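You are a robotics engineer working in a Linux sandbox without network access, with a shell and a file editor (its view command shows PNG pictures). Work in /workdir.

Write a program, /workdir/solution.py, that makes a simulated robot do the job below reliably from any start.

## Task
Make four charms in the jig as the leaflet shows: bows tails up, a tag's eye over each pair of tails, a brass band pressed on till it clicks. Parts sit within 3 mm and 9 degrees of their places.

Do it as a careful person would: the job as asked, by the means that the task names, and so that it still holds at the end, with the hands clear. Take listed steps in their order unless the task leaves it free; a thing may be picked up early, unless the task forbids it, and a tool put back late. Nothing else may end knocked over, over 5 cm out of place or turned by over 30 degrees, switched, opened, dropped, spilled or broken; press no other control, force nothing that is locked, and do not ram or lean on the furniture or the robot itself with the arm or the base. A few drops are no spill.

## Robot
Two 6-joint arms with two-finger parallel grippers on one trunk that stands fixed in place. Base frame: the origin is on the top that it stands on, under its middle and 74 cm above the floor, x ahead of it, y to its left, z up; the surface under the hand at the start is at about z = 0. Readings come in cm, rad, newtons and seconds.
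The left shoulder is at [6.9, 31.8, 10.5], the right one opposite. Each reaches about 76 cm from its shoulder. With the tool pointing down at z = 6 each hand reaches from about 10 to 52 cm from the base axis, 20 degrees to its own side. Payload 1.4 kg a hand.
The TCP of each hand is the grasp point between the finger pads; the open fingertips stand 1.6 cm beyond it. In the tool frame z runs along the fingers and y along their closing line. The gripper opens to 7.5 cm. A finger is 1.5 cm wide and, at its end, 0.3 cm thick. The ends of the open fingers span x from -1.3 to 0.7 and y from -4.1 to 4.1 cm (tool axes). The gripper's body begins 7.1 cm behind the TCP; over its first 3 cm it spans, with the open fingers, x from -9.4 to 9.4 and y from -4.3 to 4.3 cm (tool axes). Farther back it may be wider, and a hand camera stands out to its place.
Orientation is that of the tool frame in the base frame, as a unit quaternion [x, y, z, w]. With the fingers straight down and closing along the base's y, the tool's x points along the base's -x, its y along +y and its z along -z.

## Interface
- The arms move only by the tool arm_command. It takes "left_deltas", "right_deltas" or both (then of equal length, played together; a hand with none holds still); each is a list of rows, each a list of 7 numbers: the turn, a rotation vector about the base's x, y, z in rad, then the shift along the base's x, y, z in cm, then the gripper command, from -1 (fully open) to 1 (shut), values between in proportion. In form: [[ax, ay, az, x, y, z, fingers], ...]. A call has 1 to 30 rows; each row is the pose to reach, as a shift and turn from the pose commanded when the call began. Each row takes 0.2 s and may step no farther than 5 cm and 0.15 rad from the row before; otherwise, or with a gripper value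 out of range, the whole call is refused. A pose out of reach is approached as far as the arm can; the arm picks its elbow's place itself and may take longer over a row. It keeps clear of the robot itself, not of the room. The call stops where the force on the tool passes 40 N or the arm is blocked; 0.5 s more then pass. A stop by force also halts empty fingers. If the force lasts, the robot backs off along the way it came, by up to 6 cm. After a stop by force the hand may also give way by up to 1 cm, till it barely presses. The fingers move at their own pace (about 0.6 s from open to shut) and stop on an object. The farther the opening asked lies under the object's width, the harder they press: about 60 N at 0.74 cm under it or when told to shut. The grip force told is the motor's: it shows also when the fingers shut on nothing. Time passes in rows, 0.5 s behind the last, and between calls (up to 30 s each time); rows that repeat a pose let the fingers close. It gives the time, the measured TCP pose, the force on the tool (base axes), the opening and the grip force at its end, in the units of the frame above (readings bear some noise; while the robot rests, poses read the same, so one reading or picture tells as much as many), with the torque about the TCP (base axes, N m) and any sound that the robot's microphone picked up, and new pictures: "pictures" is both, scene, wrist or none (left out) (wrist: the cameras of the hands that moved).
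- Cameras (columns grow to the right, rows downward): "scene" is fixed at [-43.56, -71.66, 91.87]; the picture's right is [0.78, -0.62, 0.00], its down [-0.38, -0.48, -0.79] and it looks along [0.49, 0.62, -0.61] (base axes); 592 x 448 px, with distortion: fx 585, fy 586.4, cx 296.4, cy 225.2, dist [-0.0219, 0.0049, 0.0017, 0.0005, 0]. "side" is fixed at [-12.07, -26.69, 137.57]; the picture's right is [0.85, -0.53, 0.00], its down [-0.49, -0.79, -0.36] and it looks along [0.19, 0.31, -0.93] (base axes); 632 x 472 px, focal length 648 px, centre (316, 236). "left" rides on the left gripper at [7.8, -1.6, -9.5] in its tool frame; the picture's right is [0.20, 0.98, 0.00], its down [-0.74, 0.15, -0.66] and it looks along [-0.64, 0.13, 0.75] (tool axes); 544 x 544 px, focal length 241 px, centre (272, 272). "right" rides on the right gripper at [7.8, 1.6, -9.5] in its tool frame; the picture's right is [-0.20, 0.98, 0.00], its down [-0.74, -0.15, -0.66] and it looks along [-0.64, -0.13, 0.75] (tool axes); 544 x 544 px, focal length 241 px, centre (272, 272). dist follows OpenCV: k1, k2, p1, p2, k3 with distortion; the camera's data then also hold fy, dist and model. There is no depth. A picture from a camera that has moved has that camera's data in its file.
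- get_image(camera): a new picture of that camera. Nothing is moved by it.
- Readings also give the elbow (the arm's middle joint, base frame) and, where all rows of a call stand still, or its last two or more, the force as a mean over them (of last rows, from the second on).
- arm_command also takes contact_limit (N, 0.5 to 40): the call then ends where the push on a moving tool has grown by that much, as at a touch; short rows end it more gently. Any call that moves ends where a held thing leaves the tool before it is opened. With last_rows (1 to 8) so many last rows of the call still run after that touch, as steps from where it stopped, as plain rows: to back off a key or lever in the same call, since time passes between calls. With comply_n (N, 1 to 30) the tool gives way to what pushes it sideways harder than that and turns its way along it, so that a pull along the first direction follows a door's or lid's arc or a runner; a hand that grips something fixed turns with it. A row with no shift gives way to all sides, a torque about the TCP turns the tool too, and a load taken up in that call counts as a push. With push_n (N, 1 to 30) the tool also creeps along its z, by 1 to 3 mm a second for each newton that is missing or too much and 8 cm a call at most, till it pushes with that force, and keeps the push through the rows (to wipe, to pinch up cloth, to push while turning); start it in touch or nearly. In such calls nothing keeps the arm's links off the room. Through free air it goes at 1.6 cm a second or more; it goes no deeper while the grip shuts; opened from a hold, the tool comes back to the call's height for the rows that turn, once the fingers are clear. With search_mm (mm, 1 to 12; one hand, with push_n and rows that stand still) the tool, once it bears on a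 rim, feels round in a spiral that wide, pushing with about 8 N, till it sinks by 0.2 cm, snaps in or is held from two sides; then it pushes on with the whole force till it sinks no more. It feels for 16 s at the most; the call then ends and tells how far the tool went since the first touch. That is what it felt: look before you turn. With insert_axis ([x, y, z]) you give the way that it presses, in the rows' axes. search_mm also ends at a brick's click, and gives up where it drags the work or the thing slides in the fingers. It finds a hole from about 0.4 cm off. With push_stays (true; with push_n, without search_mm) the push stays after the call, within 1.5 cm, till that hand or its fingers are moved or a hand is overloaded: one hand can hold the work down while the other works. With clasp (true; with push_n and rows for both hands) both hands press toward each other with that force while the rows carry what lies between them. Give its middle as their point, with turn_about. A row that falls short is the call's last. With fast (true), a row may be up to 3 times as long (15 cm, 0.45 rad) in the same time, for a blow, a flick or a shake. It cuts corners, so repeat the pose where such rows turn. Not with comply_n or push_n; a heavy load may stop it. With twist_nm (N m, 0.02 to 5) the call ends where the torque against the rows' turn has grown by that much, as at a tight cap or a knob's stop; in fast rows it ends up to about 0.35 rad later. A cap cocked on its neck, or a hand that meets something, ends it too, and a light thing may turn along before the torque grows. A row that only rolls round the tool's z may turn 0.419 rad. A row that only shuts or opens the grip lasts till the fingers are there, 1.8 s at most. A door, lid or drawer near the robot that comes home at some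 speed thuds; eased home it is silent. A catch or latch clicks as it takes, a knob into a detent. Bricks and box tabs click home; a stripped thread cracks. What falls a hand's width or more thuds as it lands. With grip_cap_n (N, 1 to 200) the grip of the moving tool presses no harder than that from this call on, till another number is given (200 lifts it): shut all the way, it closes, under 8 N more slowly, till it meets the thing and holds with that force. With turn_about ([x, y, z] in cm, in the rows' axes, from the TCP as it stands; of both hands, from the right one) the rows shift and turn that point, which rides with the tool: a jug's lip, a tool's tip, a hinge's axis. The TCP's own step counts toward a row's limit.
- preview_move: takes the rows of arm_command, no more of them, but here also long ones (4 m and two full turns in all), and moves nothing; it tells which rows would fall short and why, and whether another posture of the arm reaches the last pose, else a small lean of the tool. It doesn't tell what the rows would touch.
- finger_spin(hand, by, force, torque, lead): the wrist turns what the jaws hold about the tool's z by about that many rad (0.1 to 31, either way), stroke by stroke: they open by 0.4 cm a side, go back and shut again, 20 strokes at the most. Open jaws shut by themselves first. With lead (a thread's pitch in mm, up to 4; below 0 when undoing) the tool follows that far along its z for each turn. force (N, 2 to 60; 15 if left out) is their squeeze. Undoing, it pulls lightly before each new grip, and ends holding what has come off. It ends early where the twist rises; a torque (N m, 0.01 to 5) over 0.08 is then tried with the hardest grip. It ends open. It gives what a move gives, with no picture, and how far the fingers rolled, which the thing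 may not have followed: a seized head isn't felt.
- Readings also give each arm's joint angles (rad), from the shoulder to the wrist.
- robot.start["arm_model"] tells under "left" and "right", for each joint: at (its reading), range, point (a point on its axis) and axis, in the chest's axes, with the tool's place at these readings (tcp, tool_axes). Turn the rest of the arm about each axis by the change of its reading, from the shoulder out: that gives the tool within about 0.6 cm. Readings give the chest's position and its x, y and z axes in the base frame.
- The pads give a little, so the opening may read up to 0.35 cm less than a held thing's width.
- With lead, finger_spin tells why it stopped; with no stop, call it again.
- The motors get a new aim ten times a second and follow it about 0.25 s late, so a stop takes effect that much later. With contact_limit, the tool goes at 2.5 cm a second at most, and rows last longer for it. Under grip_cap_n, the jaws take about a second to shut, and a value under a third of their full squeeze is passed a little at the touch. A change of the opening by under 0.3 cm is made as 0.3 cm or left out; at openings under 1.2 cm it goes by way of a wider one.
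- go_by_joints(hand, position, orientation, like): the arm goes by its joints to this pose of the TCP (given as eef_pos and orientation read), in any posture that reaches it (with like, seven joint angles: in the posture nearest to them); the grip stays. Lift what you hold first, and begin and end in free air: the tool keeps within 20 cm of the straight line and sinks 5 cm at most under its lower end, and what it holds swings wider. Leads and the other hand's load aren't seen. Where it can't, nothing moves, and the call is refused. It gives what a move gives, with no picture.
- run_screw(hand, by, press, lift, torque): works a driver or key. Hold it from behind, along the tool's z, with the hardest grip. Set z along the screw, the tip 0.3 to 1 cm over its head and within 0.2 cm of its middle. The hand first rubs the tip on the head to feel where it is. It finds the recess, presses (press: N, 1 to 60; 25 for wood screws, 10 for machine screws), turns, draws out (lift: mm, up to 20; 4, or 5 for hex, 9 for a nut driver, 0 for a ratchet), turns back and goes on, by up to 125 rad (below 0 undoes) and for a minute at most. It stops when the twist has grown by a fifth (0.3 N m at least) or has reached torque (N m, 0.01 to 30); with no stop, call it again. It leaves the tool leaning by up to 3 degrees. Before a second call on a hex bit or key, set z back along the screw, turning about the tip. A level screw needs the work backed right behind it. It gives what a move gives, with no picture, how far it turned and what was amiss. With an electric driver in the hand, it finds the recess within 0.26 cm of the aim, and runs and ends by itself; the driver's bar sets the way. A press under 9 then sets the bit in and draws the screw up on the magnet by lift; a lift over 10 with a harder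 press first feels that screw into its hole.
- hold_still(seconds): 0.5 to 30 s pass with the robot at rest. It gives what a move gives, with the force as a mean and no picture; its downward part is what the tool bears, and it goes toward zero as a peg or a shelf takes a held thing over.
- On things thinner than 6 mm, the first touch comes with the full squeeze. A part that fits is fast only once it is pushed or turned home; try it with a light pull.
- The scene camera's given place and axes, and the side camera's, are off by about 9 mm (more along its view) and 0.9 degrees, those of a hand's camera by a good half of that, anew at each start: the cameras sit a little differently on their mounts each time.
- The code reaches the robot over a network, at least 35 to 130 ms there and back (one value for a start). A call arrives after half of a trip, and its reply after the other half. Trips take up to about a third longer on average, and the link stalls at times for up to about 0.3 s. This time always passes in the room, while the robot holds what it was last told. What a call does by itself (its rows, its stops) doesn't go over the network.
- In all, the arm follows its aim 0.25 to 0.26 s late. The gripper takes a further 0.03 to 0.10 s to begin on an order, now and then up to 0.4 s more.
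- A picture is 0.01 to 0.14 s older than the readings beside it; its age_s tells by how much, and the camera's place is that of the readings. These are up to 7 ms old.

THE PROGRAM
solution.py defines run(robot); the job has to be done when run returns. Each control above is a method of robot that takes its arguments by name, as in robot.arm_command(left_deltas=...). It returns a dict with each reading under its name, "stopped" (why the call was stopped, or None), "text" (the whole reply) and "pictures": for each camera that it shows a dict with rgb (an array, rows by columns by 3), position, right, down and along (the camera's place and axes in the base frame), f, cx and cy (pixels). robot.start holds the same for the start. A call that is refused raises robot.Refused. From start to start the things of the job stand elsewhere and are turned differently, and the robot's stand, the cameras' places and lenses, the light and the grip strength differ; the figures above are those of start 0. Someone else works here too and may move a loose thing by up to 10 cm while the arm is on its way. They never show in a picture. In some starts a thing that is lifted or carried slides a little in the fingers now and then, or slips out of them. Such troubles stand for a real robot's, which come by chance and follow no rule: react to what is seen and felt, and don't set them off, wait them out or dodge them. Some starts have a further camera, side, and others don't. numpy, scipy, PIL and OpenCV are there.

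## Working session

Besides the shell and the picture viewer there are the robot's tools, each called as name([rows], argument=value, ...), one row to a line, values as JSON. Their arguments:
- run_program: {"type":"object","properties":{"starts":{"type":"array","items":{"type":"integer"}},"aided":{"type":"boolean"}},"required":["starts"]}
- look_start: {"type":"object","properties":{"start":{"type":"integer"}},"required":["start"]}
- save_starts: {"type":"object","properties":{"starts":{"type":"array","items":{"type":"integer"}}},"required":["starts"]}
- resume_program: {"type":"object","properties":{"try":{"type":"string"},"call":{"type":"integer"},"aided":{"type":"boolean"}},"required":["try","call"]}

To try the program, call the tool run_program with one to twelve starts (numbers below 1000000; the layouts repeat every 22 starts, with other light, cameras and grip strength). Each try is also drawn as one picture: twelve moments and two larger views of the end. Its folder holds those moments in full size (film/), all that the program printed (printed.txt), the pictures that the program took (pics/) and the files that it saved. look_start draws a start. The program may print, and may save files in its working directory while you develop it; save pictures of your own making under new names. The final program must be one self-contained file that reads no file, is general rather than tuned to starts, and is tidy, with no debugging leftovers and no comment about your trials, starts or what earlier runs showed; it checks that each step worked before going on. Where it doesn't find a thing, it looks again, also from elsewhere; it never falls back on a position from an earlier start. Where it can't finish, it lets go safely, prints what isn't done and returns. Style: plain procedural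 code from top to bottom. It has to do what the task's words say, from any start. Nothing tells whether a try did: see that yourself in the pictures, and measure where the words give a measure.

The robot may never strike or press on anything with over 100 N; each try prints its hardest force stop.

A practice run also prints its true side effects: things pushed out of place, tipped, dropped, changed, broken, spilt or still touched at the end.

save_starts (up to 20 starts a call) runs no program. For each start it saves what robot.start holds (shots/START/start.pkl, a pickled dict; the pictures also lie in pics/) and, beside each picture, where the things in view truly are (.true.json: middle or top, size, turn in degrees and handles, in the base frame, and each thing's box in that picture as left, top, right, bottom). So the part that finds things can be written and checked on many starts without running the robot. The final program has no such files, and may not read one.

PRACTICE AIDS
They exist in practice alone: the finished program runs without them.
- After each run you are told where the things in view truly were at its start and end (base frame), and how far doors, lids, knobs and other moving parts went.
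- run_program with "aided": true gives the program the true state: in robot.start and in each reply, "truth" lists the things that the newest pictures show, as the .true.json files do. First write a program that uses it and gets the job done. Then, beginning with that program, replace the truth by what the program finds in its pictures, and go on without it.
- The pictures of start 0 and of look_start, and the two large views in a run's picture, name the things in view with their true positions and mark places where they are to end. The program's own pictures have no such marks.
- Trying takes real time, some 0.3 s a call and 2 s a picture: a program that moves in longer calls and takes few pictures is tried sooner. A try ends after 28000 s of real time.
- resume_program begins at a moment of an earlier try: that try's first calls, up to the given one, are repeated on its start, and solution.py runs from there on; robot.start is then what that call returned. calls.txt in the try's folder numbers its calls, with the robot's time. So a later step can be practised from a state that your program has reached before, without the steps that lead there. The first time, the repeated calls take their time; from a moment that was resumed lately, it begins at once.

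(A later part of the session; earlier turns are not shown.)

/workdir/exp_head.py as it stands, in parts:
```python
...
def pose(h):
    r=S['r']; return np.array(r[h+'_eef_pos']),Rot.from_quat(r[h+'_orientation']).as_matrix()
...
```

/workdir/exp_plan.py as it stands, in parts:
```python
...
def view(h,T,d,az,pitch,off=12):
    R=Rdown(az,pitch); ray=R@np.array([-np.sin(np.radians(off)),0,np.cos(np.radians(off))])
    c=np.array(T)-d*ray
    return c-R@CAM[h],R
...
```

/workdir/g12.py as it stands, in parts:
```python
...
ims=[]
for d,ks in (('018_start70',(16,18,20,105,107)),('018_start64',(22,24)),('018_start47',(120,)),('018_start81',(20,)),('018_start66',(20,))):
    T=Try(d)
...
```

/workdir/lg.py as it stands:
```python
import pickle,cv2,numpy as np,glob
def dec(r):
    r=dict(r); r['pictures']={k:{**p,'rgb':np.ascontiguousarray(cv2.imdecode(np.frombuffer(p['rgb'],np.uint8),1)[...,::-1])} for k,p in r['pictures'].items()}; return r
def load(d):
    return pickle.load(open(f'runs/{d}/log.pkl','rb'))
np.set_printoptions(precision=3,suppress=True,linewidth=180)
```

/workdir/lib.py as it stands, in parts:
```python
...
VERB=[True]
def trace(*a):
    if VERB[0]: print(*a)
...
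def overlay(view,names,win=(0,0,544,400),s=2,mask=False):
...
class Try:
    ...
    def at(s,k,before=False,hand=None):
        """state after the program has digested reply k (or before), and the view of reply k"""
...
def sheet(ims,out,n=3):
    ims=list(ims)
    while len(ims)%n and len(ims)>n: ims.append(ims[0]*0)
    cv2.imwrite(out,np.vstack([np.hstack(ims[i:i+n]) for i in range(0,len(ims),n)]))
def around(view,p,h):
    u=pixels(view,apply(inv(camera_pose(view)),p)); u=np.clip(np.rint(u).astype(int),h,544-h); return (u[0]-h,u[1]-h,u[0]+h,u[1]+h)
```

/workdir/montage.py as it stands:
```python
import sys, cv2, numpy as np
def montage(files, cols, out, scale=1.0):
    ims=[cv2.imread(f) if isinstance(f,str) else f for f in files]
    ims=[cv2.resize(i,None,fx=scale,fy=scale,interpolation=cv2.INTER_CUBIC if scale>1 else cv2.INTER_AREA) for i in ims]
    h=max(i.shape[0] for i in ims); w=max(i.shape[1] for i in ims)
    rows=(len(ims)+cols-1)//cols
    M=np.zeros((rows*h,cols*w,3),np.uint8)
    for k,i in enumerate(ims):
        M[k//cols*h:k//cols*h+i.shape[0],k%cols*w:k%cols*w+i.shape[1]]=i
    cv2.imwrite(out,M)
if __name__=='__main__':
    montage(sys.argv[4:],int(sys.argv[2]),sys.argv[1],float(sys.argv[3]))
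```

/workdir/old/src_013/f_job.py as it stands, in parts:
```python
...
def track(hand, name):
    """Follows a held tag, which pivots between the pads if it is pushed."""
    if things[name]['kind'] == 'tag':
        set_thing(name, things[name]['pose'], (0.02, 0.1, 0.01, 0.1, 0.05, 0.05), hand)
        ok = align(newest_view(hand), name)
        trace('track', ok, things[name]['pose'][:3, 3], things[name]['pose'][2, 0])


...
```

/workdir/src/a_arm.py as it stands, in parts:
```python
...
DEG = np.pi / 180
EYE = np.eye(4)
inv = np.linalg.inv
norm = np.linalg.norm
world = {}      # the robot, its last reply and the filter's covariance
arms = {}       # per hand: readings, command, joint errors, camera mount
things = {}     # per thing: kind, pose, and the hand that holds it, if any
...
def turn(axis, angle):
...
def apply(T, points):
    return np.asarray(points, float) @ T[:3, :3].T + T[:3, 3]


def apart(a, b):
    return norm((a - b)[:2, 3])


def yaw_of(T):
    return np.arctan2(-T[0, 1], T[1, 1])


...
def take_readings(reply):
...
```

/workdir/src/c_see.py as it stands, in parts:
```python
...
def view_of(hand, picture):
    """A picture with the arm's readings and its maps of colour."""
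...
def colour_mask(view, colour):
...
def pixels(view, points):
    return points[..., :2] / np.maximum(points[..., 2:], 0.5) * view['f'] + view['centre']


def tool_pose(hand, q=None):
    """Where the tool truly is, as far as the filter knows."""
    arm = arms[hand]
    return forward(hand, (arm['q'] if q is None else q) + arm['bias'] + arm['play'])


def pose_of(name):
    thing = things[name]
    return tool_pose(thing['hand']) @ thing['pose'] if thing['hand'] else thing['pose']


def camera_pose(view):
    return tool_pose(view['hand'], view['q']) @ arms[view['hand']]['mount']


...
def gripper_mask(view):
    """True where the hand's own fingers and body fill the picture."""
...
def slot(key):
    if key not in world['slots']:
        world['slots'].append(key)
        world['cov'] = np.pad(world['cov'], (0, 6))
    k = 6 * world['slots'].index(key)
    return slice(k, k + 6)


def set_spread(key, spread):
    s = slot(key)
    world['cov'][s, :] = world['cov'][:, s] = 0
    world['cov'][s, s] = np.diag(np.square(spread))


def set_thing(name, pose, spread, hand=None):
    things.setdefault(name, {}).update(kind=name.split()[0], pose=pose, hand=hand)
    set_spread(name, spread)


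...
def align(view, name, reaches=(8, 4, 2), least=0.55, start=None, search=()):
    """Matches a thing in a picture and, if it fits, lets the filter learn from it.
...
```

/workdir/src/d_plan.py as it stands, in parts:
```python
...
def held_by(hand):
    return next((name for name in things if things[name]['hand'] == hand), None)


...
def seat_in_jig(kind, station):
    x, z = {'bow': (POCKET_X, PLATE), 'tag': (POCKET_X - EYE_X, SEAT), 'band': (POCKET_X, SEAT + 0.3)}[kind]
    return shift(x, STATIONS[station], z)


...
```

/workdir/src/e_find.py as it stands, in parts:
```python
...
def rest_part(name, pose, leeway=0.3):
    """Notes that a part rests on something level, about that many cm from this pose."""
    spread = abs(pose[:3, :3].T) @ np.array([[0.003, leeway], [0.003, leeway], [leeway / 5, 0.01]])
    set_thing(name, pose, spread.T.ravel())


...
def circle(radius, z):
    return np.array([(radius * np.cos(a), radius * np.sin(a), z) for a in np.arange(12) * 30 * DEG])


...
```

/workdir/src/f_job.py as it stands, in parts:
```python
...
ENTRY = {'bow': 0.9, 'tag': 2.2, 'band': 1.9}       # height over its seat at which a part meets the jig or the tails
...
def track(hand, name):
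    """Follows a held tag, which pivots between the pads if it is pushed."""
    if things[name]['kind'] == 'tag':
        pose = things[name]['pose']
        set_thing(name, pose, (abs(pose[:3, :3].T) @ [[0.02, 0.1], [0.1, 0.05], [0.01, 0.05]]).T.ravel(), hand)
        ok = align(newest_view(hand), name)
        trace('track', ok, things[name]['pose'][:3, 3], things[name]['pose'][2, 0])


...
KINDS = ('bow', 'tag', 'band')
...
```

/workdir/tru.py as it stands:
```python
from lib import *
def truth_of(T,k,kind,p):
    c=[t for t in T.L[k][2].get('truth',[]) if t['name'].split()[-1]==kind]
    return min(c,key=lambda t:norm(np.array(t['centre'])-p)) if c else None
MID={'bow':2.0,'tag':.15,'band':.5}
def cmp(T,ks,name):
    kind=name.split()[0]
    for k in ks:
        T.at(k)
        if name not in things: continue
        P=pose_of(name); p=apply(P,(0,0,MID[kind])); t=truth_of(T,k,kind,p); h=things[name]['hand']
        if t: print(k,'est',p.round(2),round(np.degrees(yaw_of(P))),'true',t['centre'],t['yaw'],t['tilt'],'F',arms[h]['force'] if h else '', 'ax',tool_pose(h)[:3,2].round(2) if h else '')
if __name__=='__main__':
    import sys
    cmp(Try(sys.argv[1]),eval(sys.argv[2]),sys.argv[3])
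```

View /workdir/v/a.png

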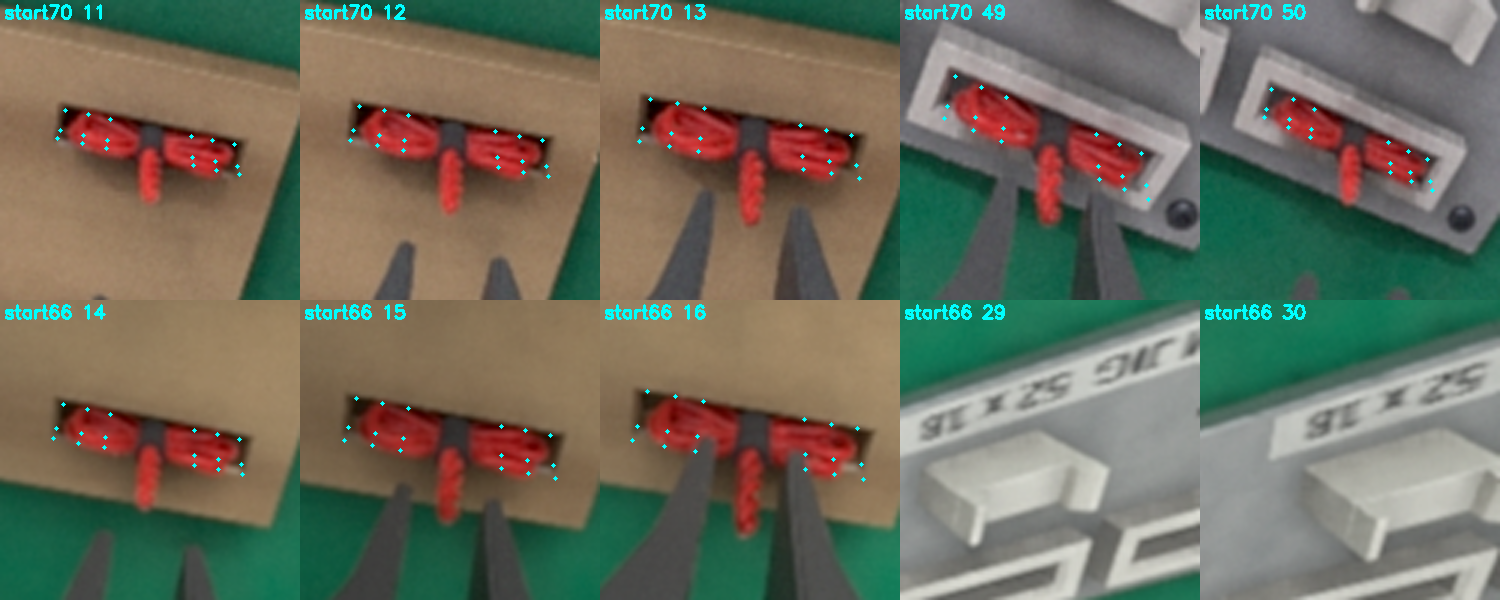

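```bash
cd /workdir && grep -n "TROUBLE" -A60 runs/018_start70/trace.txt | grep -v "align\|miss" | cut -c1-140 | head -40; cat > g13.py <<'E'
from lib import *
VERB[0]=False
ims=[]
for d,ks in (('018_start70',(14,15,16,46,47,48,156,157,158,159)),):
    T=Try(d)
    for k in ks:
        v=T.at(k)
        if not v: continue
        h=v['hand']; n=min([n for n in things if n.startswith('bow')],key=lambda n:apart(pose_of(n),tool_pose(h)))
        w=around(v,apply(pose_of(n),(0,0,1.5)),50)
        im=overlay(v,[],w,3)
        for u in pixels(v,apply(inv(camera_pose(v))@pose_of(n),[(0,y,z) for y in (-2.3,2.3) for z in (0,1.8)])): cv2.circle(im,tuple(((u+.5-w[:2])*3).astype(int)),2,(255,255,0),-1)
        cv2.putText(im,d[4:]+' '+str(k),(4,18),0,.6,(255,255,0),2); ims.append(im)
sheet(ims,'v/a.png',5)
E
python3 g13.py | cut -c1-400
```

```text
461:150 TROUBLE bow 1 the bow does not go in
462-152 travel right [ 32.184 -13.368  10.5  ] 1
472-159 travel right [ 17.472 -13.617  16.   ] 1
473-160 travel right [20.339 -9.521 20.   ] 1
474-161 travel right [ 25.696 -26.527  16.   ] 1
475-162 travel right [ 30.62  -25.659  20.   ] 1
476-163 travel right [ 23.321 -40.     16.   ] 1
477-164 travel right [ 27.651 -42.5    20.   ] 1
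478-165 travel right [ 12.84  -48.794  16.   ] 1
479-166 travel right [ 14.551 -53.492  20.   ] 1
480-167 travel left [17.472 13.617 16.   ] 1
481-168 travel left [20.339  9.521 20.   ] 1
482-169 travel left [25.696 26.527 16.   ] 1
483-170 travel left [30.62  25.659 20.   ] 1
520-171 stray bow [ 33.358 -11.995   0.   ] 0.5960223
521-171 stray bow [ 32.655 -11.975   0.   ] 0.68073833
```

View /workdir/v/a.png

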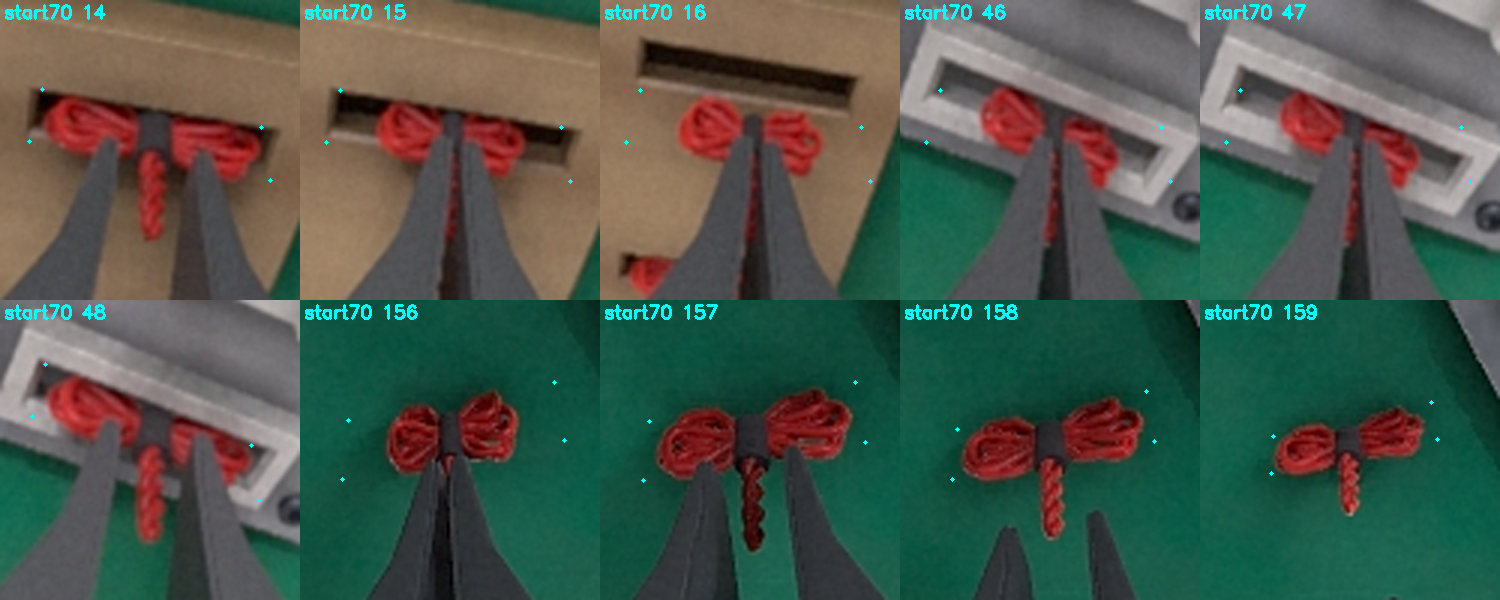

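```bash
cd /workdir && cat > g14.py <<'E'
# cache of frames with a held part over the jig, with truth
from lib import *
from tru import truth_of,MID
import glob,os
VERB[0]=False
os.makedirs('v/held',exist_ok=True)
for f in sorted(glob.glob('runs/01[568]_*/log.pkl')+glob.glob('runs/019_*/log.pkl')+glob.glob('runs/02*/log.pkl')):
    d=f.split('/')[1]
    if os.path.exists(f'v/held/{d}.pkl'): continue
    T=Try(d); out=[]; last=-9
    if 'truth' not in T.L[0][2]: continue
    tj=None
    for k in range(10,len(T.L)-2):
        if 'pictures' not in T.L[k][1]: continue
        t,a,w=pickle.loads(T.S[k]); hs=[n for n in t if t[n]['hand']]
        if not hs: continue
        n=hs[0]; h=t[n]['hand']; kind=t[n]['kind']
        if h not in T.L[k][2]['pictures']: continue
        v=T.at(k,hand=h); P=pose_of(n); J=inv(pose_of('jig'))@P
        if not(abs(J[0,3]-1.5)<2 and abs(J[1,3])<11 and J[2,3]-seat_in_jig(kind,0)[2,3]-ENTRY[kind]>0.8 and J[2,3]-seat_in_jig(kind,0)[2,3]-ENTRY[kind]<1.6): continue
        if k-last<3: continue
        last=k
        tr=truth_of(T,k,kind,apply(P,(0,0,MID[kind])))
        if tr: out.append((k,n,pickle.dumps((t,a,{x:y for x,y in w.items() if x!='green'})),T.L[k][2],tr))
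    pickle.dump(out,open(f'v/held/{d}.pkl','wb')); print(d,len(out),end='; ',flush=True)
E
timeout 570 python3 g14.py | cut -c1-900
```

```text
015_start1 12; 015_start10 13; 015_start19 12; 015_start21 13; 016_start45 12; 016_start46 12; 016_start47 10; 016_start49 14; 016_start50 12; 016_start51 12; 016_start53 12; 016_start55 12; 016_start57 12; 016_start58 10; 016_start60 12; 016_start62 10; 018_start47 14; 018_start58 12; 018_start60 12; 018_start62 12; 018_start64 17; 018_start66 12; 018_start70 21; 018_start74 12; 018_start76 12; 018_start78 0; 018_start81 12; 018_start83 12; 
```

```bash
cd /workdir && cat > g15.py <<'E'
from lib import *
from tru import MID
import glob
VERB[0]=False
def held(kind):
    for f in sorted(glob.glob('v/held/*.pkl')):
        for k,n,st,r,tr in pickle.load(open(f,'rb')):
            if not n.startswith(kind): continue
            t,a,w=pickle.loads(st); things.clear(); things.update(t); arms.clear(); arms.update(a); world.clear(); world.update(w)
            r=dec(r); take_readings(r); h=things[n]['hand']; v=view_of(h,r['pictures'][h])
            Jt=np.r_[np.round(pose_of('jig')[:2,3]/5)*5-[.13,0],0]
            E=inv(pose_of('jig'))@pose_of(n)
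            dp=np.array(tr['centre'])-Jt-apply(E,(0,0,MID[kind]))
            dy=(tr['yaw']-(90 if kind=='bow' else 0)-np.degrees(yaw_of(E))+90)%180-90
            yield f[7:-4],k,n,v,dp,dy,tr['tilt']
if __name__=='__main__':
  for kind in KINDS:
    R=[(d,k,dp,dy,t) for d,k,n,v,dp,dy,t in held(kind)]
    D=np.array([r[2] for r in R]); print(kind,len(R),'mean',D.mean(0),'sd',D.std(0))
    for d,k,dp,dy,t in R:
        if norm((dp-D.mean(0))[:2])>.17 or abs(dp[2]-D.mean(0)[2])>.25 or (kind!='band' and abs(dy)>3.5) or t>5: print('  ',d,k,dp.round(2),round(dy),t)
E
python3 g15.py | cut -c1-120 | head -70
```

```text
bow 124 mean [ 0.024 -0.008 -0.077] sd [0.058 0.058 0.053]
   015_start1 118 [ 0.07 -0.1  -0.07] -8 1
   015_start10 23 [-0.03 -0.02 -0.11] -7 0
   015_start10 90 [ 0.09  0.07 -0.1 ] 9 0
   015_start10 124 [-0.02  0.22 -0.16] 0 1
   015_start19 141 [ 0.04 -0.03 -0.05] -8 1
   015_start21 138 [ 0.04 -0.03 -0.08] -8 1
   016_start45 149 [ 0.1  -0.05 -0.02] -7 1
   016_start47 122 [-0.   -0.05  0.01] -6 1
   016_start50 102 [ 0.05 -0.08 -0.07] -8 0
   016_start50 122 [-0.01  0.06 -0.12] 6 1
   016_start51 124 [-0.09  0.03 -0.07] -8 1
   016_start60 102 [ 0.06  0.04 -0.08] 7 1
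   018_start47 121 [ 0.   -0.09 -0.17] -6 0
   018_start47 128 [-0.02 -0.02 -0.06] -6 0
   018_start47 134 [-0.04 -0.09 -0.06] -6 1
   018_start58 21 [-0.13  0.33 -0.07] 3 0
   018_start60 103 [-0.05  0.02 -0.09] 6 1
   018_start60 140 [-0.01  0.04 -0.09] -4 0
   018_start62 142 [-0.02  0.02 -0.  ] -7 0
   018_start64 145 [ 0.04 -0.1  -0.11] -8 0
   018_start66 117 [ 0.05 -0.13 -0.01] -8 1
   018_start70 19 [-0.01  0.02 -0.08] -12 2
   018_start70 27 [-0.02  0.02 -0.06] -13 1
   018_start70 34 [ 0.06 -0.04 -0.1 ] -13 1
   018_start70 43 [ 0.05 -0.   -0.02] -13 1
   018_start70 198 [ 0.03  0.05 -0.09] 5 1
   018_start76 21 [-0.11 -0.16  0.08] 5 5
   018_start76 78 [ 0.    0.07 -0.04] 6 4
   018_start81 134 [ 0.06  0.12 -0.15] 8 0
tag 110 mean [-0.08   0.022  0.044] sd [0.051 0.056 0.049]
   015_start21 58 [ 0.07 -0.06  0.02] 0 1
   018_start47 191 [0.1  0.04 0.  ] 0 0
   018_start58 171 [0.06 0.3  0.09] 0 2
band 104 mean [-0.005 -0.003 -0.032] sd [0.087 0.046 0.12 ]
   015_start10 232 [0.15 0.08 0.  ] 50 2
   015_start19 307 [-0.2  -0.03  0.24] 48 0
   016_start49 252 [ 0.25  0.09 -0.39] -36 0
   016_start49 259 [ 0.25  0.05 -0.35] -36 1
   016_start49 268 [ 0.22  0.08 -0.35] -36 1
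   016_start53 63 [ 0.16 -0.06 -0.29] 29 1
   016_start53 209 [-0.17  0.03  0.27] 90 1
   016_start53 235 [ 0.12 -0.13 -0.19] 27 0
   018_start74 246 [ 0.22 -0.05 -0.36] 75 1
   018_start76 58 [ 0.11 -0.13 -0.2 ] -3 1
   018_start76 220 [ 0.26  0.09 -0.18] 52 1
   018_start83 270 [-0.15  0.1   0.05] -31 0
```

```bash
cd /workdir && cat > g16.py <<'E'
from lib import *
from tru import truth_of
import sys
VERB[0]=False
ims=[]
for d,k1 in (('016_start49',252),('018_start74',246),('016_start53',209),('018_start76',220)):
    T=Try(d); k0=max(k for k in range(k1) if 'grip_cap_n' in T.L[k][1]); T.at(k1); n=held_by('left') or held_by('right'); h=things[n]['hand']
    print(d,n,h)
    for l in open(f'runs/{d}/trace.txt'):
        w=l.split()
        if w[0].isdigit() and k0-7<=int(w[0])<=k0 and w[1] in('align','plan','closed') and (w[1]!='align' or int(w[3+(w[2]=='band')])>10): print('  ',l[:135].strip())
    for k in (k0-5,k0-3,k0-1,k0,k0+2):
        v=T.at(k); ims.append(overlay(v,[n],around(v,apply(pose_of(n),(0,0,.5)),25),5))
    T.at(k0-1); t=truth_of(T,k0-1,'band',pose_of(n)[:3,3]); print('  est',pose_of(n)[:3,3],'true',t['centre'])
sheet(ims,'v/a.png',5)
E
python3 g16.py | cut -c1-150
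```

```text
016_start49 band 16 right
   242 align jig 350 0.9 2.0 [ 0.002 -0.003 -0.002  0.076 -0.03   0.184] [0.001 0.003 0.001 0.007 0.011 0.015]
   242 align rest 20 1.0 1.4 [-0.     0.    -0.003 -0.069 -0.024 -0.003] [0.002 0.002 0.002 0.03  0.014 0.029]
   242 align band 13 35 0.49 0.9 [ 0.     0.001  0.     0.027 -0.    -0.002] [0.004 0.004 0.02  0.019 0.012 0.024]
   242 plan band 16 3 right 0.8760452028166565 [ 0.174  0.    -0.985] [26.262 -5.126  2.911]
   243 align band 16 42 0.74 1.6 [ 0.001 -0.008 -0.     0.074 -0.077  0.265] [0.005 0.006 0.06  0.097 0.018 0.144]
   244 align band 16 42 0.76 0.5 [ 0.    -0.003  0.001  0.059  0.085  0.031] [0.005 0.006 0.06  0.081 0.02  0.112]
   245 align band 16 42 0.83 0.9 [-0.    -0.002 -0.001  0.025 -0.097  0.071] [0.005 0.006 0.06  0.068 0.016 0.079]
   246 align band 16 42 0.79 0.7 [ 0.001 -0.001  0.001 -0.063  0.068  0.019] [0.005 0.006 0.06  0.062 0.016 0.062]
   247 align band 16 42 0.83 5.1 [-0.    -0.004 -0.001  0.019 -0.078  0.116] [0.005 0.006 0.06  0.054 0.014 0.051]
   248 closed band 16 1.09 [-0.003 -0.009  0.    -0.194 -0.016 -0.293]
  est [ 50.084 -24.467   0.001] true [51.5, -23.9, 0.5]
018_start74 band 14 right
   236 align jig 342 0.94 0.8 [-0.     0.004 -0.002 -0.14   0.014  0.003] [0.001 0.002 0.001 0.006 0.01  0.013]
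   236 align rest 16 1.0 2.2 [ 0.     0.001  0.002  0.078 -0.028  0.006] [0.003 0.003 0.002 0.019 0.021 0.037]
   236 align band 16 38 0.45 1.1 [-0.    -0.     0.     0.022  0.013  0.01 ] [0.004 0.004 0.02  0.017 0.01  0.023]
   236 plan band 14 3 right 0.4907739871975069 [ 0.  0. -1.] [26.529  4.997  2.897]
   238 align band 14 42 0.79 0.1 [ 0.001 -0.003  0.     0.074  0.001  0.049] [0.006 0.007 0.06  0.062 0.013 0.135]
   239 align band 14 42 0.69 5.4 [ 0.002 -0.003  0.002 -0.227  0.213  0.049] [0.006 0.007 0.06  0.059 0.015 0.108]
   240 align band 14 42 0.79 2.2 [ 0.001 -0.006  0.001 -0.068  0.092  0.101] [0.006 0.007 0.06  0.058 0.014 0.085]
   241 align band 14 42 0.86 3.2 [ 0.001 -0.004  0.001  0.054  0.111 -0.1  ] [0.006 0.007 0.06  0.059 0.013 0.072]
   242 closed band 14 1.07 [-0.004 -0.006 -0.    -0.133  0.096 -0.047]Traceback (most recent call last):
  File "/workdir/g16.py", line 13, in <module>
    v=T.at(k); ims.append(overlay(v,[n],around(v,apply(pose_of(n),(0,0,.5)),25),5))
                                        ~~~~~~^^^^^^^^^^^^^^^^^^^^^^^^^^^^^^^^^
  File "/workdir/lib.py", line 46, in around
    u=pixels(view,apply(inv(camera_pose(view)),p)); u=np.clip(np.rint(u).astype(int),h,544-h); return (u[0]-h,u[1]-h,u[0]+h,u[1]+h)
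                            ~~~~~~~~~~~^^^^^^
  File "/workdir/src/c_see.py", line 46, in camera_pose
    return tool_pose(view['hand'], view['q']) @ arms[view['hand']]['mount']
                     ~~~~^^^^^^^^
TypeError: 'NoneType' object is not subscriptable
```

View /workdir/v/a.png

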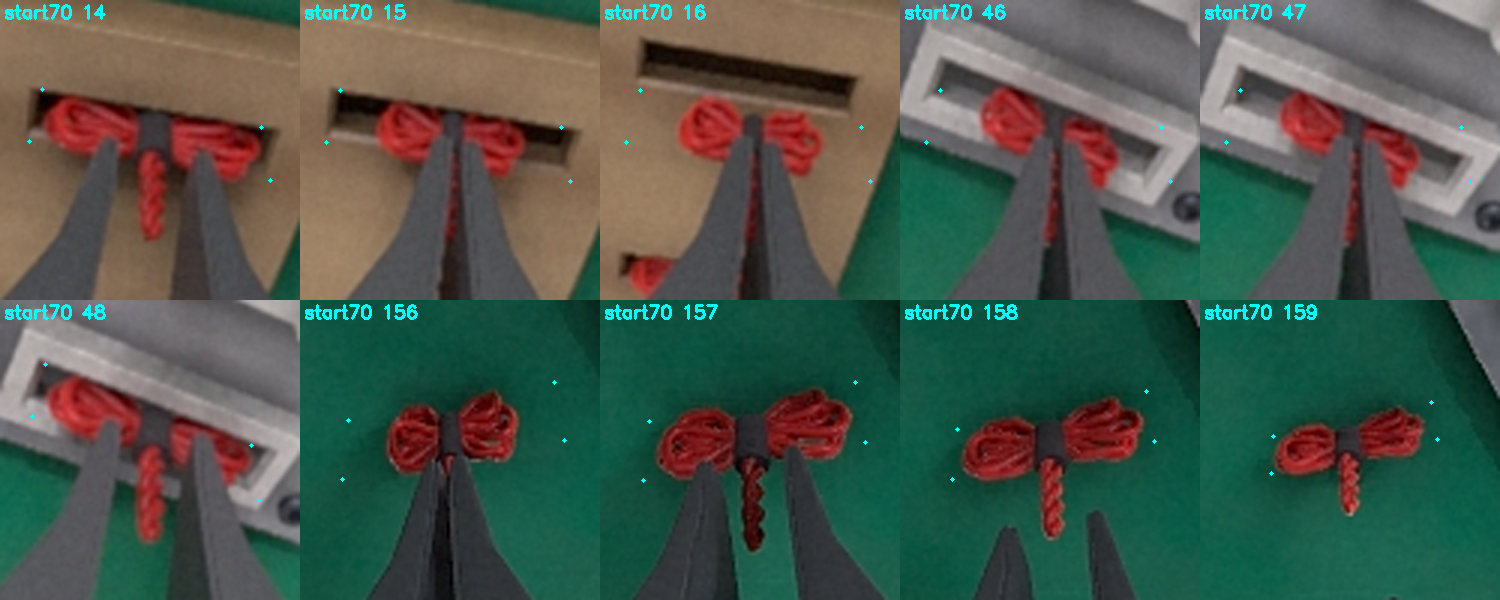

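```bash
cd /workdir && cat > g16.py <<'E'
from lib import *
from tru import truth_of
import sys
VERB[0]=False
ims=[]
for d,k1 in (('016_start49',252),('018_start74',246),('016_start53',209),('018_start76',220)):
    T=Try(d); k0=max(k for k in range(k1) if 'grip_cap_n' in T.L[k][1]); T.at(k1); n=held_by('left') or held_by('right'); h=things[n]['hand']
    print(d,n,h)
    for k in range(k0-2,k0+3):
        v=T.at(k); t=truth_of(T,k,'band',pose_of(n)[:3,3]); r=T.L[k][2]
        print('  ',k,'read',r[h+'_eef_pos'],'F',r[h+'_contact_force'],'tool',tool_pose(h)[:3,3].round(2),'band',pose_of(n)[:3,3].round(2),t and t['centre'],r[h+'_finger_gap'])
        ims.append(overlay(v,[n],around(v,apply(pose_of(n),(0,0,.5)),25),5))
sheet(ims,'v/a.png',5)
E
python3 g16.py | cut -c1-170
```

```text
016_start49 band 16 right
   246 read [51.18, -23.56, 2.73] F [-6.1, -1.4, -0.2] tool [ 49.99 -24.36   2.19] band [ 50.14 -24.44   0.  ] [51.5, -23.9, 0.5] 2.1
   247 read [51.07, -23.76, 2.59] F [7.6, 1.7, 1.4] tool [ 49.81 -24.51   1.95] band [ 50.08 -24.47   0.  ] [51.5, -23.9, 0.5] 2.1
   248 read [50.95, -23.7, 2.38] F [-1.0, -0.5, -0.9] tool [ 49.7  -24.45   1.76] band [ 50.08 -24.46   0.  ] [51.5, -23.9, 0.5] 1.09
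   249 read [50.89, -23.69, 4.33] F [0.1, -0.8, -0.9] tool [ 49.67 -24.44   3.71] band [ 50.06 -24.45   1.95] [51.5, -23.9, 2.4] 1.09
   250 read [49.88, -23.78, 11.16] F [-2.5, -0.2, -1.0] tool [ 48.79 -24.49  10.54] band [ 49.18 -24.5    8.79] [50.5, -24.0, 9.3] 1.09
018_start74 band 14 right
   240 read [35.64, -18.15, 4.25] F [0.8, -0.7, 1.4] tool [ 34.89 -18.84   3.73] band [ 34.79 -18.81   0.  ] [36.0, -18.5, 0.5] 2.18
   241 read [35.51, -18.08, 2.45] F [4.3, -0.3, 1.0] tool [ 34.67 -18.82   2.06] band [ 34.76 -18.77  -0.  ] [36.0, -18.5, 0.5] 2.18
   242 read [35.46, -18.13, 2.34] F [-0.1, -0.2, 0.5] tool [ 34.62 -18.86   1.95] band [ 34.76 -18.87   0.  ] [36.0, -18.5, 0.5] 1.07
   243 read [35.4, -18.18, 4.43] F [-0.5, -0.4, -1.4] tool [ 34.6  -18.9    4.04] band [ 34.73 -18.91   2.09] [35.9, -18.5, 2.5] 1.07
   244 read [35.26, -18.16, 10.99] F [0.2, -0.6, -1.6] tool [ 34.57 -18.84  10.59] band [ 34.71 -18.85   8.64] [35.8, -18.5, 9.1] 1.07
016_start53 band 14 left
   203 read [5.49, -14.28, 2.64] F [-1.3, 2.0, -1.4] tool [  4.93 -14.16   1.87] band [  4.62 -14.22   0.  ] [5.1, -14.2, 0.5] 2.2
   204 read [5.52, -14.37, 2.78] F [-0.6, 3.9, -1.1] tool [  4.92 -14.23   2.06] band [  4.62 -14.22   0.  ] [5.1, -14.2, 0.5] 2.2
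   205 read [5.42, -14.42, 2.8] F [0.9, -2.8, 0.6] tool [  4.82 -14.29   2.12] band [  4.62 -14.3    0.  ] [5.1, -14.3, 0.5] 1.1
   206 read [5.44, -14.39, 5.01] F [0.0, 1.9, -1.4] tool [  4.85 -14.32   4.32] band [  4.65 -14.33   2.21] [5.1, -14.3, 2.7] 1.1
   207 read [6.64, -16.09, 11.58] F [-0.8, -0.3, 0.3] tool [  6.08 -16.2   10.87] band [  5.91 -16.4    8.76] [6.1, -16.3, 9.3] 1.1
018_start76 band 14 left
   214 read [26.25, -17.47, 2.23] F [3.2, -7.0, 0.8] tool [ 25.31 -18.49   1.6 ] band [ 25.6  -19.06   0.  ] [26.5, -18.7, 0.5] 2.06
   215 read [26.3, -17.59, 2.65] F [1.8, -5.6, 0.5] tool [ 25.38 -18.58   2.02] band [ 25.56 -19.02   0.  ] [26.5, -18.7, 0.5] 2.06
   216 read [26.32, -17.55, 2.74] F [1.6, -2.4, 0.5] tool [ 25.4  -18.55   2.15] band [ 25.64 -18.98   0.  ] [26.5, -18.7, 0.6] 1.03
   217 read [26.31, -17.48, 5.04] F [-3.9, 9.7, -2.3] tool [ 25.4  -18.52   4.45] band [ 25.65 -18.93   2.3 ] [26.5, -18.7, 3.0] 1.03
   218 read [25.43, -16.02, 10.93] F [2.2, -6.9, 2.1] tool [ 24.59 -17.12  10.36] band [ 24.83 -17.54   8.21] [25.5, -17.3, 8.8] 1.03
```

View /workdir/v/a.png

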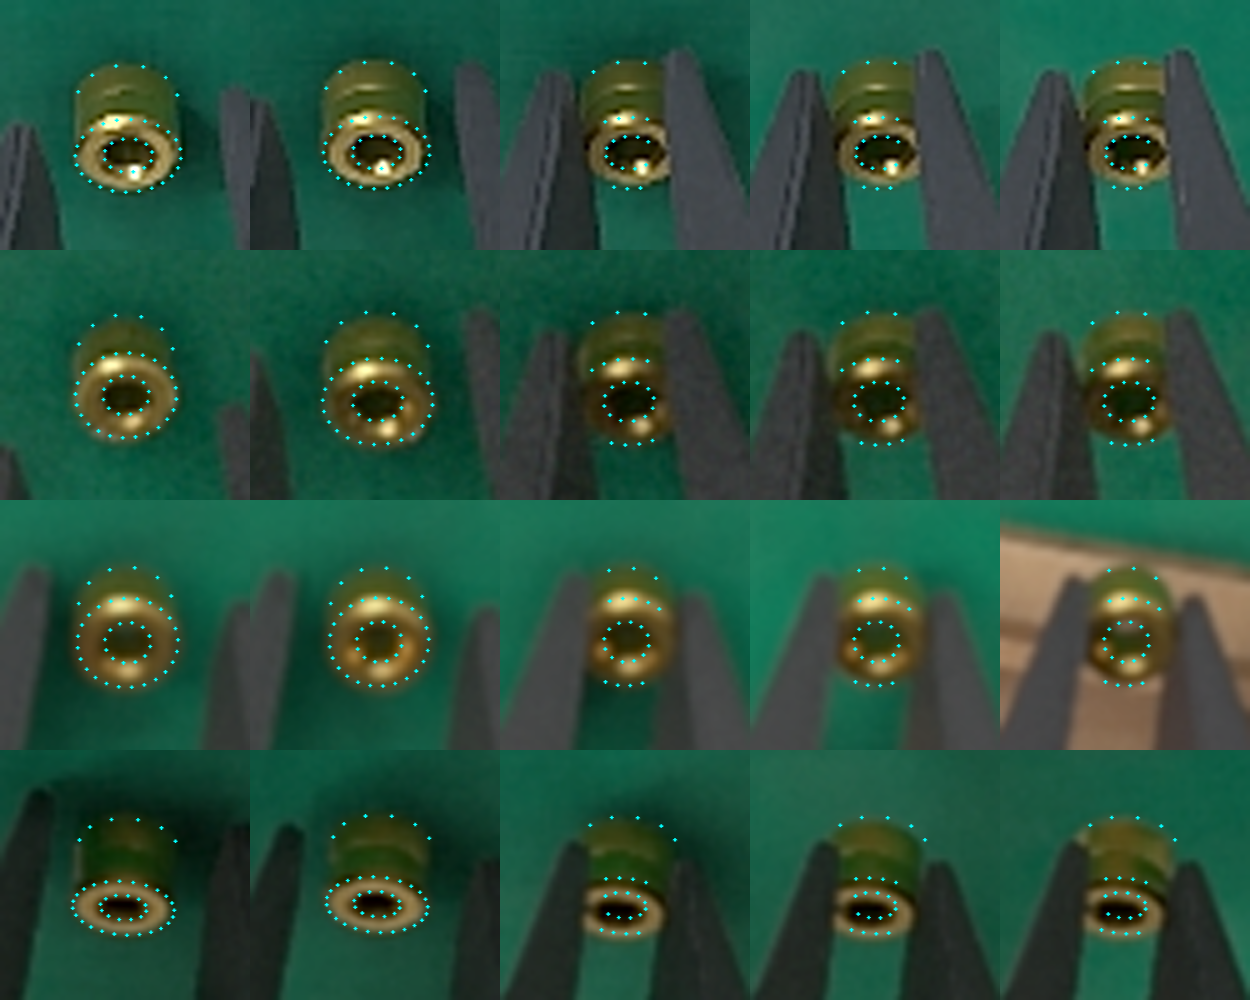

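```bash
cd /workdir && python3 - <<'E'
p='src/c_see.py'; s=open(p).read()
s=s.replace('''def set_spread(key, spread):
    s = slot(key)
    world['cov'][s, :] = world['cov'][:, s] = 0
    world['cov'][s, s] = np.diag(np.square(spread))


def set_thing(name, pose, spread, hand=None):
''','''def set_spread(key, spread, pose=EYE):
    s, axes = slot(key), np.kron(np.eye(2), pose[:3, :3])
    world['cov'][s, :] = world['cov'][:, s] = 0
    world['cov'][s, s] = axes.T @ np.diag(np.square(spread)) @ axes


def set_thing(name, pose, spread, hand=None):
    """Notes a thing's pose and how unsure that is, in the base's axes or those of the hand that holds it."""
''').replace("    set_spread(name, spread)\n","    set_spread(name, spread, pose)\n")
open(p,'w').write(s)
p='src/e_find.py'; s=open(p).read()
s=s.replace('''    spread = abs(pose[:3, :3].T) @ np.array([[0.003, leeway], [0.003, leeway], [leeway / 5, 0.01]])
    set_thing(name, pose, spread.T.ravel())
''','''    set_thing(name, pose, (0.003, 0.003, leeway / 5, leeway, leeway, 0.01))
''')
open(p,'w').write(s)
p='src/f_job.py'; s=open(p).read()
s=s.replace('''        pose = things[name]['pose']
        set_thing(name, pose, (abs(pose[:3, :3].T) @ [[0.02, 0.1], [0.1, 0.05], [0.01, 0.05]]).T.ravel(), hand)
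''','''        set_thing(name, things[name]['pose'], (0.02, 0.1, 0.01, 0.1, 0.05, 0.05), hand)
''')
open(p,'w').write(s)
E
cat > g17.py <<'E'
from g15 import *
R=[]
for d,k,n,v,dp,dy,t in held('band'):
    h=v['hand']; P0=things[n]['pose'].copy(); Rt=tool_pose(h)[:3,:3]; row=[Rt.T@dp]; st=(pickle.dumps(world['cov']))
    for sy in (0.01,0.03,0.1):
        set_thing(n,P0,(0.01,0.01,0.01,0.2,sy,0.25),h)
        ok=align(v,n,(4,2,2),0.4)
        row.append(Rt.T@dp-(things[n]['pose']-P0)[:3,3] if ok else np.full(3,np.nan))
    R.append((d,k,h,np.array(row)))
A=np.array([r[3] for r in R]); print(np.isnan(A[:,1,0]).sum(),len(A))
print('mean',np.nanmean(A,0).round(3).tolist()); print('sd',np.nanstd(A,0).round(3).tolist())
for r in R:
    if abs(r[3][0,2])>.2: print(r[0],r[1],r[2],r[3].round(2).tolist())
E
python3 g17.py | cut -c1-200
```

```text
12 104
mean [[0.006, -0.007, 0.036], [-0.008, -0.005, 0.063], [-0.003, 0.005, 0.057], [-0.029, 0.021, 0.083]]
sd [[0.086, 0.038, 0.123], [0.146, 0.039, 0.193], [0.141, 0.042, 0.18], [0.146, 0.072, 0.185]]
015_start10 287 left [[0.05, -0.04, 0.21], [-0.1, -0.04, 0.42], [-0.11, -0.03, 0.44], [-0.13, -0.02, 0.47]]
015_start19 307 left [[0.19, -0.08, -0.24], [0.21, -0.08, -0.24], [0.18, -0.07, -0.2], [0.17, -0.07, -0.19]]
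016_start47 274 right [[-0.02, -0.01, 0.2], [-0.09, -0.01, 0.28], [-0.06, 0.0, 0.25], [-0.01, 0.03, 0.18]]
016_start49 252 right [[-0.19, 0.03, 0.43], [-0.08, 0.03, 0.22], [-0.08, 0.03, 0.22], [-0.09, 0.03, 0.24]]
016_start49 259 right [[-0.19, -0.01, 0.39], [-0.08, -0.01, 0.19], [-0.09, -0.02, 0.2], [-0.1, -0.02, 0.22]]
016_start49 268 right [[-0.17, 0.03, 0.38], [-0.03, 0.03, 0.15], [-0.03, 0.03, 0.15], [-0.03, 0.03, 0.14]]
016_start53 63 left [[-0.16, -0.06, 0.29], [-0.14, -0.05, 0.09], [-0.27, -0.01, 0.25], [-0.31, 0.04, 0.32]]
016_start53 209 left [[0.21, -0.01, -0.23], [0.2, -0.02, -0.3], [0.23, -0.03, -0.33], [0.1, 0.07, -0.25]]
016_start57 262 right [[-0.09, 0.05, 0.25], [-0.04, 0.05, 0.15], [-0.06, 0.04, 0.17], [-0.08, 0.03, 0.21]]
018_start74 246 right [[-0.22, 0.01, 0.36], [-0.09, 0.01, 0.18], [-0.38, 0.08, 0.52], [-0.21, 0.15, 0.29]]
018_start76 220 left [[-0.2, 0.03, 0.26], [-0.13, 0.03, 0.29], [-0.17, 0.05, 0.33], [-0.19, 0.06, 0.36]]
```

```bash
cd /workdir && python3 tru.py 018_start64 "range(19,58,2)" "bow 4" | cut -c1-130; python3 tru.py 018_start70 "range(101,150,3)" "bow 2" | cut -c1-130
```

```text
19 est [23.62 43.33  4.95] 33 true [23.3, 43.6, 4.9] -56.0 0 F [-0.9 -2.2 -2. ] ax [-0.01  0.   -1.  ]
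21 est [26.94 24.8   8.91] -1 true [27.1, 25.1, 8.9] -90.0 1 F [1.3 0.4 1.4] ax [-0.   -0.01 -1.  ]
23 est [26.67 24.55  3.81] -1 true [26.8, 24.8, 3.7] -90.0 1 F [ 1.  -0.9  0.8] ax [-0. -0. -1.]
25 est [26.84 24.57  3.93] -1 true [27.0, 24.8, 3.8] -90.0 1 F [-2.5  0.4 -1.2] ax [-0. -0. -1.]
27 est [26.98 24.54  3.77] -1 true [27.1, 24.8, 3.7] -90.0 2 F [-2.  -0.7  7.9] ax [ 0.02 -0.01 -1.  ]
29 est [26.88 24.73  4.77] 6 true [27.0, 25.0, 4.7] -83.0 1 F [-0.1 -1.2  0.1] ax [-0.  0. -1.]
31 est [26.84 24.63  4.01] 6 true [27.0, 24.9, 3.9] -82.0 1 F [-0.4  0.1  0.2] ax [ 0. -0. -1.]
33 est [26.73 24.63  3.67] 6 true [26.9, 24.9, 3.6] -83.0 1 F [-0.7  1.6  7.4] ax [ 0.  0. -1.]
35 est [26.89 24.5   4.92] -8 true [27.0, 24.8, 4.8] -97.0 1 F [-1.   0.7 -0.8] ax [ 0. -0. -1.]
37 est [26.77 24.61  3.86] -8 true [26.9, 24.8, 3.8] -97.0 1 F [-2.8  0.  -0.7] ax [-0. -0. -1.]
39 est [26.72 24.62  3.63] -8 true [26.9, 24.9, 3.5] -97.0 1 F [ 1.5 -0.7  7.9] ax [-0.01 -0.   -1.  ]
41 est [26.76 24.57  3.99] -8 true [27.0, 24.8, 3.8] -96.0 1 F [ 4.4 -0.4  1. ] ax [ 0.  0. -1.]
43 est [26.84 24.6   4.03] 13 true [27.0, 24.9, 4.0] -75.0 1 F [2.2 0.2 1.7] ax [ 0. -0. -1.]
45 est [26.83 24.61  3.78] 13 true [27.0, 24.9, 3.7] -75.0 1 F [1.7 0.5 9.7] ax [ 0. -0. -1.]
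47 est [26.9  24.63  4.79] -15 true [27.0, 24.9, 4.7] -102.0 1 F [-0.6  0.4 -0.9] ax [-0.  0. -1.]
49 est [26.87 24.58  3.75] -15 true [27.0, 24.8, 3.7] -103.0 1 F [ 0.7 -0.4  6.6] ax [ 0. -0. -1.]
51 est [26.59 24.66  4.03] -15 true [26.8, 24.9, 3.9] -103.0 0 F [ 0.   0.4 -1.4] ax [-0.01  0.   -1.  ]
53 est [26.82 24.58  3.99] -1 true [27.0, 24.9, 3.9] -89.0 1 F [ 2.6 -1.   1.8] ax [ 0. -0. -1.]
55 est [26.73 24.59  3.54] -1 true [26.9, 24.9, 3.5] -89.0 1 F [0.7 0.9 5.6] ax [-0. -0. -1.]
57 est [26.88 24.59  2.78] -1 true [26.9, 24.9, 2.8] -90.0 0 F  ax 
101 est [27.13 10.58  2.84] 9 true [28.1, 10.5, 2.8] -82.0 0 F  ax 
104 est [27.13 10.66  5.35] 9 true [28.1, 10.5, 5.3] -82.0 1 F [-3.3 -5.1 -2.7] ax [ 0.17  0.03 -0.98]
107 est [ 26.46 -11.47   4.97] 1 true [27.2, -11.7, 4.9] -90.0 1 F [-2.4 -1.9 -0.6] ax [ 0.18  0.   -0.98]
110 est [ 26.24 -11.53   3.55] 1 true [27.0, -11.7, 3.5] -90.0 0 F [1.1 1.5 6.9] ax [ 0.17  0.   -0.98]
113 est [ 26.34 -11.53   4.76] 8 true [27.1, -11.7, 4.7] -83.0 0 F [ 0.2 -0.6 -1.2] ax [ 0.17  0.02 -0.98]
116 est [ 26.23 -11.49   3.67] 8 true [27.0, -11.7, 3.6] -83.0 0 F [ 0.4 -0.2  2.2] ax [ 0.17  0.02 -0.98]
119 est [ 26.35 -11.5    4.87] -6 true [27.1, -11.8, 4.8] -97.0 0 F [ 1.4  0.8 -1.4] ax [ 0.18 -0.02 -0.98]
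122 est [ 26.29 -11.56   3.89] -7 true [27.0, -11.8, 3.8] -97.0 0 F [-1.  -1.6 -1.1] ax [ 0.18 -0.02 -0.98]
125 est [ 26.12 -11.71   4.1 ] -6 true [26.8, -11.9, 4.0] -97.0 1 F [ 1.9  2.6 -1.4] ax [ 0.17 -0.03 -0.99]
128 est [ 26.27 -11.42   3.96] 15 true [27.0, -11.6, 3.9] -76.0 0 F [ 0.2 -0.2  0.2] ax [ 0.17  0.04 -0.98]
131 est [ 26.34 -11.45   3.73] 15 true [27.1, -11.6, 3.7] -76.0 1 F [-0.7  0.9  8.5] ax [ 0.17  0.05 -0.98]
134 est [ 26.47 -11.57   4.13] -14 true [27.2, -11.8, 4.1] -105.0 0 F [-0.7 -1.1  0.7] ax [ 0.17 -0.04 -0.98]
137 est [ 26.18 -11.53   3.9 ] -13 true [26.9, -11.7, 3.9] -104.0 0 F [-2.9 -1.7 -1. ] ax [ 0.16 -0.04 -0.99]
140 est [ 26.38 -11.44   3.73] -13 true [27.1, -11.7, 3.7] -104.0 1 F [1.1 0.1 7.2] ax [ 0.18 -0.04 -0.98]
143 est [ 26.43 -11.27   4.14] 1 true [27.2, -11.5, 4.1] -90.0 0 F [-0.1  1.   1.9] ax [ 0.18  0.01 -0.98]
146 est [ 26.28 -11.48   3.96] 1 true [27.0, -11.7, 3.9] -90.0 0 F [-0.5 -1.4 -0.9] ax [ 0.18 -0.   -0.98]
149 est [ 26.28 -11.41   3.57] 1 true [27.0, -11.6, 3.5] -90.0 0 F [-0.2  1.  10.4] ax [ 0.18  0.01 -0.98]
```

```bash
cd /workdir && cat > g18.py <<'E'
from g15 import *
import time
LOOP=np.array([(0.3*np.cos(b),1.2+0.88*np.sin(b)*np.cos(a),0.9+0.78*np.sin(b)*np.sin(a)) for a in np.arange(12)*30*DEG for b in np.array([30,60,90,120,150])*DEG])
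def bow_twist(view,name,loop=LOOP,dbg=False):
    pose=things[name]['pose']; X=inv(arms[view['hand']]['mount'])
    usable=~gripper_mask(view); red=colour_mask(view,'red')&usable
    u,v=np.rint(pixels(view,apply(X@pose,(0,0,0.9)))).astype(int); h=48
    red=red[v-h:v+h,u-h:u+h]; usable=usable[v-h:v+h,u-h:u+h]
    best=(-1,)
    for twist in np.arange(-30,30.1,1.5)*DEG:
        for squash in (0.58,0.66,0.74,0.85,1.0):
            mask=np.zeros(red.shape,np.uint8)
            for side in(-1,1):
                uv=pixels(view,apply(X,apply(pose@turn('z',twist),loop*[1,side,1])*[1,squash,1]))-[u-h,v-h]
                cv2.fillConvexPoly(mask,cv2.convexHull(np.rint(uv*8).astype(np.int32)),1,shift=3)
            m=(mask>0)&usable
            score=(m&red).sum()/((m|red).sum()+1)
            if score>best[0]: best=(score,twist,squash,m)
    if dbg:
        im=overlay(view,[],(u-h,v-h,u+h,v+h),2); cs,_=cv2.findContours(best[3].astype(np.uint8),0,1)
        for c in cs: cv2.polylines(im,[c*2+1],True,(255,255,0))
        return best[:3],im
    return best[:3]
if __name__=='__main__':
    R=[];ims=[]
    for d,k,n,v,dp,dy,t in held('bow'):
        h=v['hand']; Rt=tool_pose(h)[:3,:3]; G=inv(things[n]['pose']); hy=(np.degrees(yaw_of(G))+90)%180-90
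        t0=time.time(); (sc,tw,sq),im=bow_twist(v,n,dbg=True)
        R.append((hy,dy,np.degrees(tw),sc,sq,*(Rt.T@(dp+[.02,0,0])),h=='left'))
        cv2.putText(im,'%d: %d/%d %.2f'%(hy,dy,np.degrees(tw),sc),(2,12),0,.45,(255,255,0),1); ims.append(im)
    R=np.array(R); o=np.argsort(R[:,0]); pickle.dump(R,open('v/tw.pkl','wb'))
    for hy in np.unique(np.round(R[:,0]/15)):
        r=R[np.round(R[:,0]/15)==hy]; e=r[:,2]-r[:,1]
        print(int(hy*15),len(r),'true %.1f+-%.1f'%(r[:,1].mean(),r[:,1].std()),'err %.1f+-%.1f max %.1f'%(e.mean(),e.std(),abs(e).max()),'iou',r[:,3].min().round(2),'sq',r[:,4].mean().round(2),'off',r[:,5:8].mean(0).round(2))
    print(time.time()-t0)
    sheet([ims[i] for i in o[::4]][:28],'v/a.png',7)
E
python3 g18.py | cut -c1-200
```

```text
-60 4 true -6.1+-0.3 err -1.4+-0.3 max 1.8 iou 0.77 sq 0.58 off [-0.05 -0.02  0.07]
-45 4 true -7.7+-0.4 err -3.6+-3.0 max 7.2 iou 0.76 sq 0.64 off [-0.03 -0.01  0.03]
-30 6 true -7.7+-0.5 err -1.1+-0.6 max 2.2 iou 0.83 sq 0.66 off [-0.08 -0.01  0.08]
-15 2 true -3.0+-0.5 err 3.7+-1.3 max 5.0 iou 0.61 sq 0.66 off [ 0.07  0.   -0.01]
0 95 true -0.6+-2.6 err 0.8+-1.0 max 3.3 iou 0.67 sq 0.66 off [-0.05 -0.01  0.08]
15 5 true 2.6+-0.5 err -1.1+-0.5 max 1.6 iou 0.81 sq 0.66 off [-0.04  0.06  0.08]
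30 4 true 6.9+-1.2 err 3.2+-0.8 max 4.5 iou 0.58 sq 0.66 off [-0.06  0.02  0.08]
45 3 true 6.4+-1.0 err 2.6+-3.9 max 7.2 iou 0.71 sq 0.66 off [-0.07  0.02  0.11]
60 1 true 4.7+-0.0 err 1.3+-0.0 max 1.3 iou 0.77 sq 0.58 off [ 0.18 -0.   -0.08]
0.02363133430480957
```

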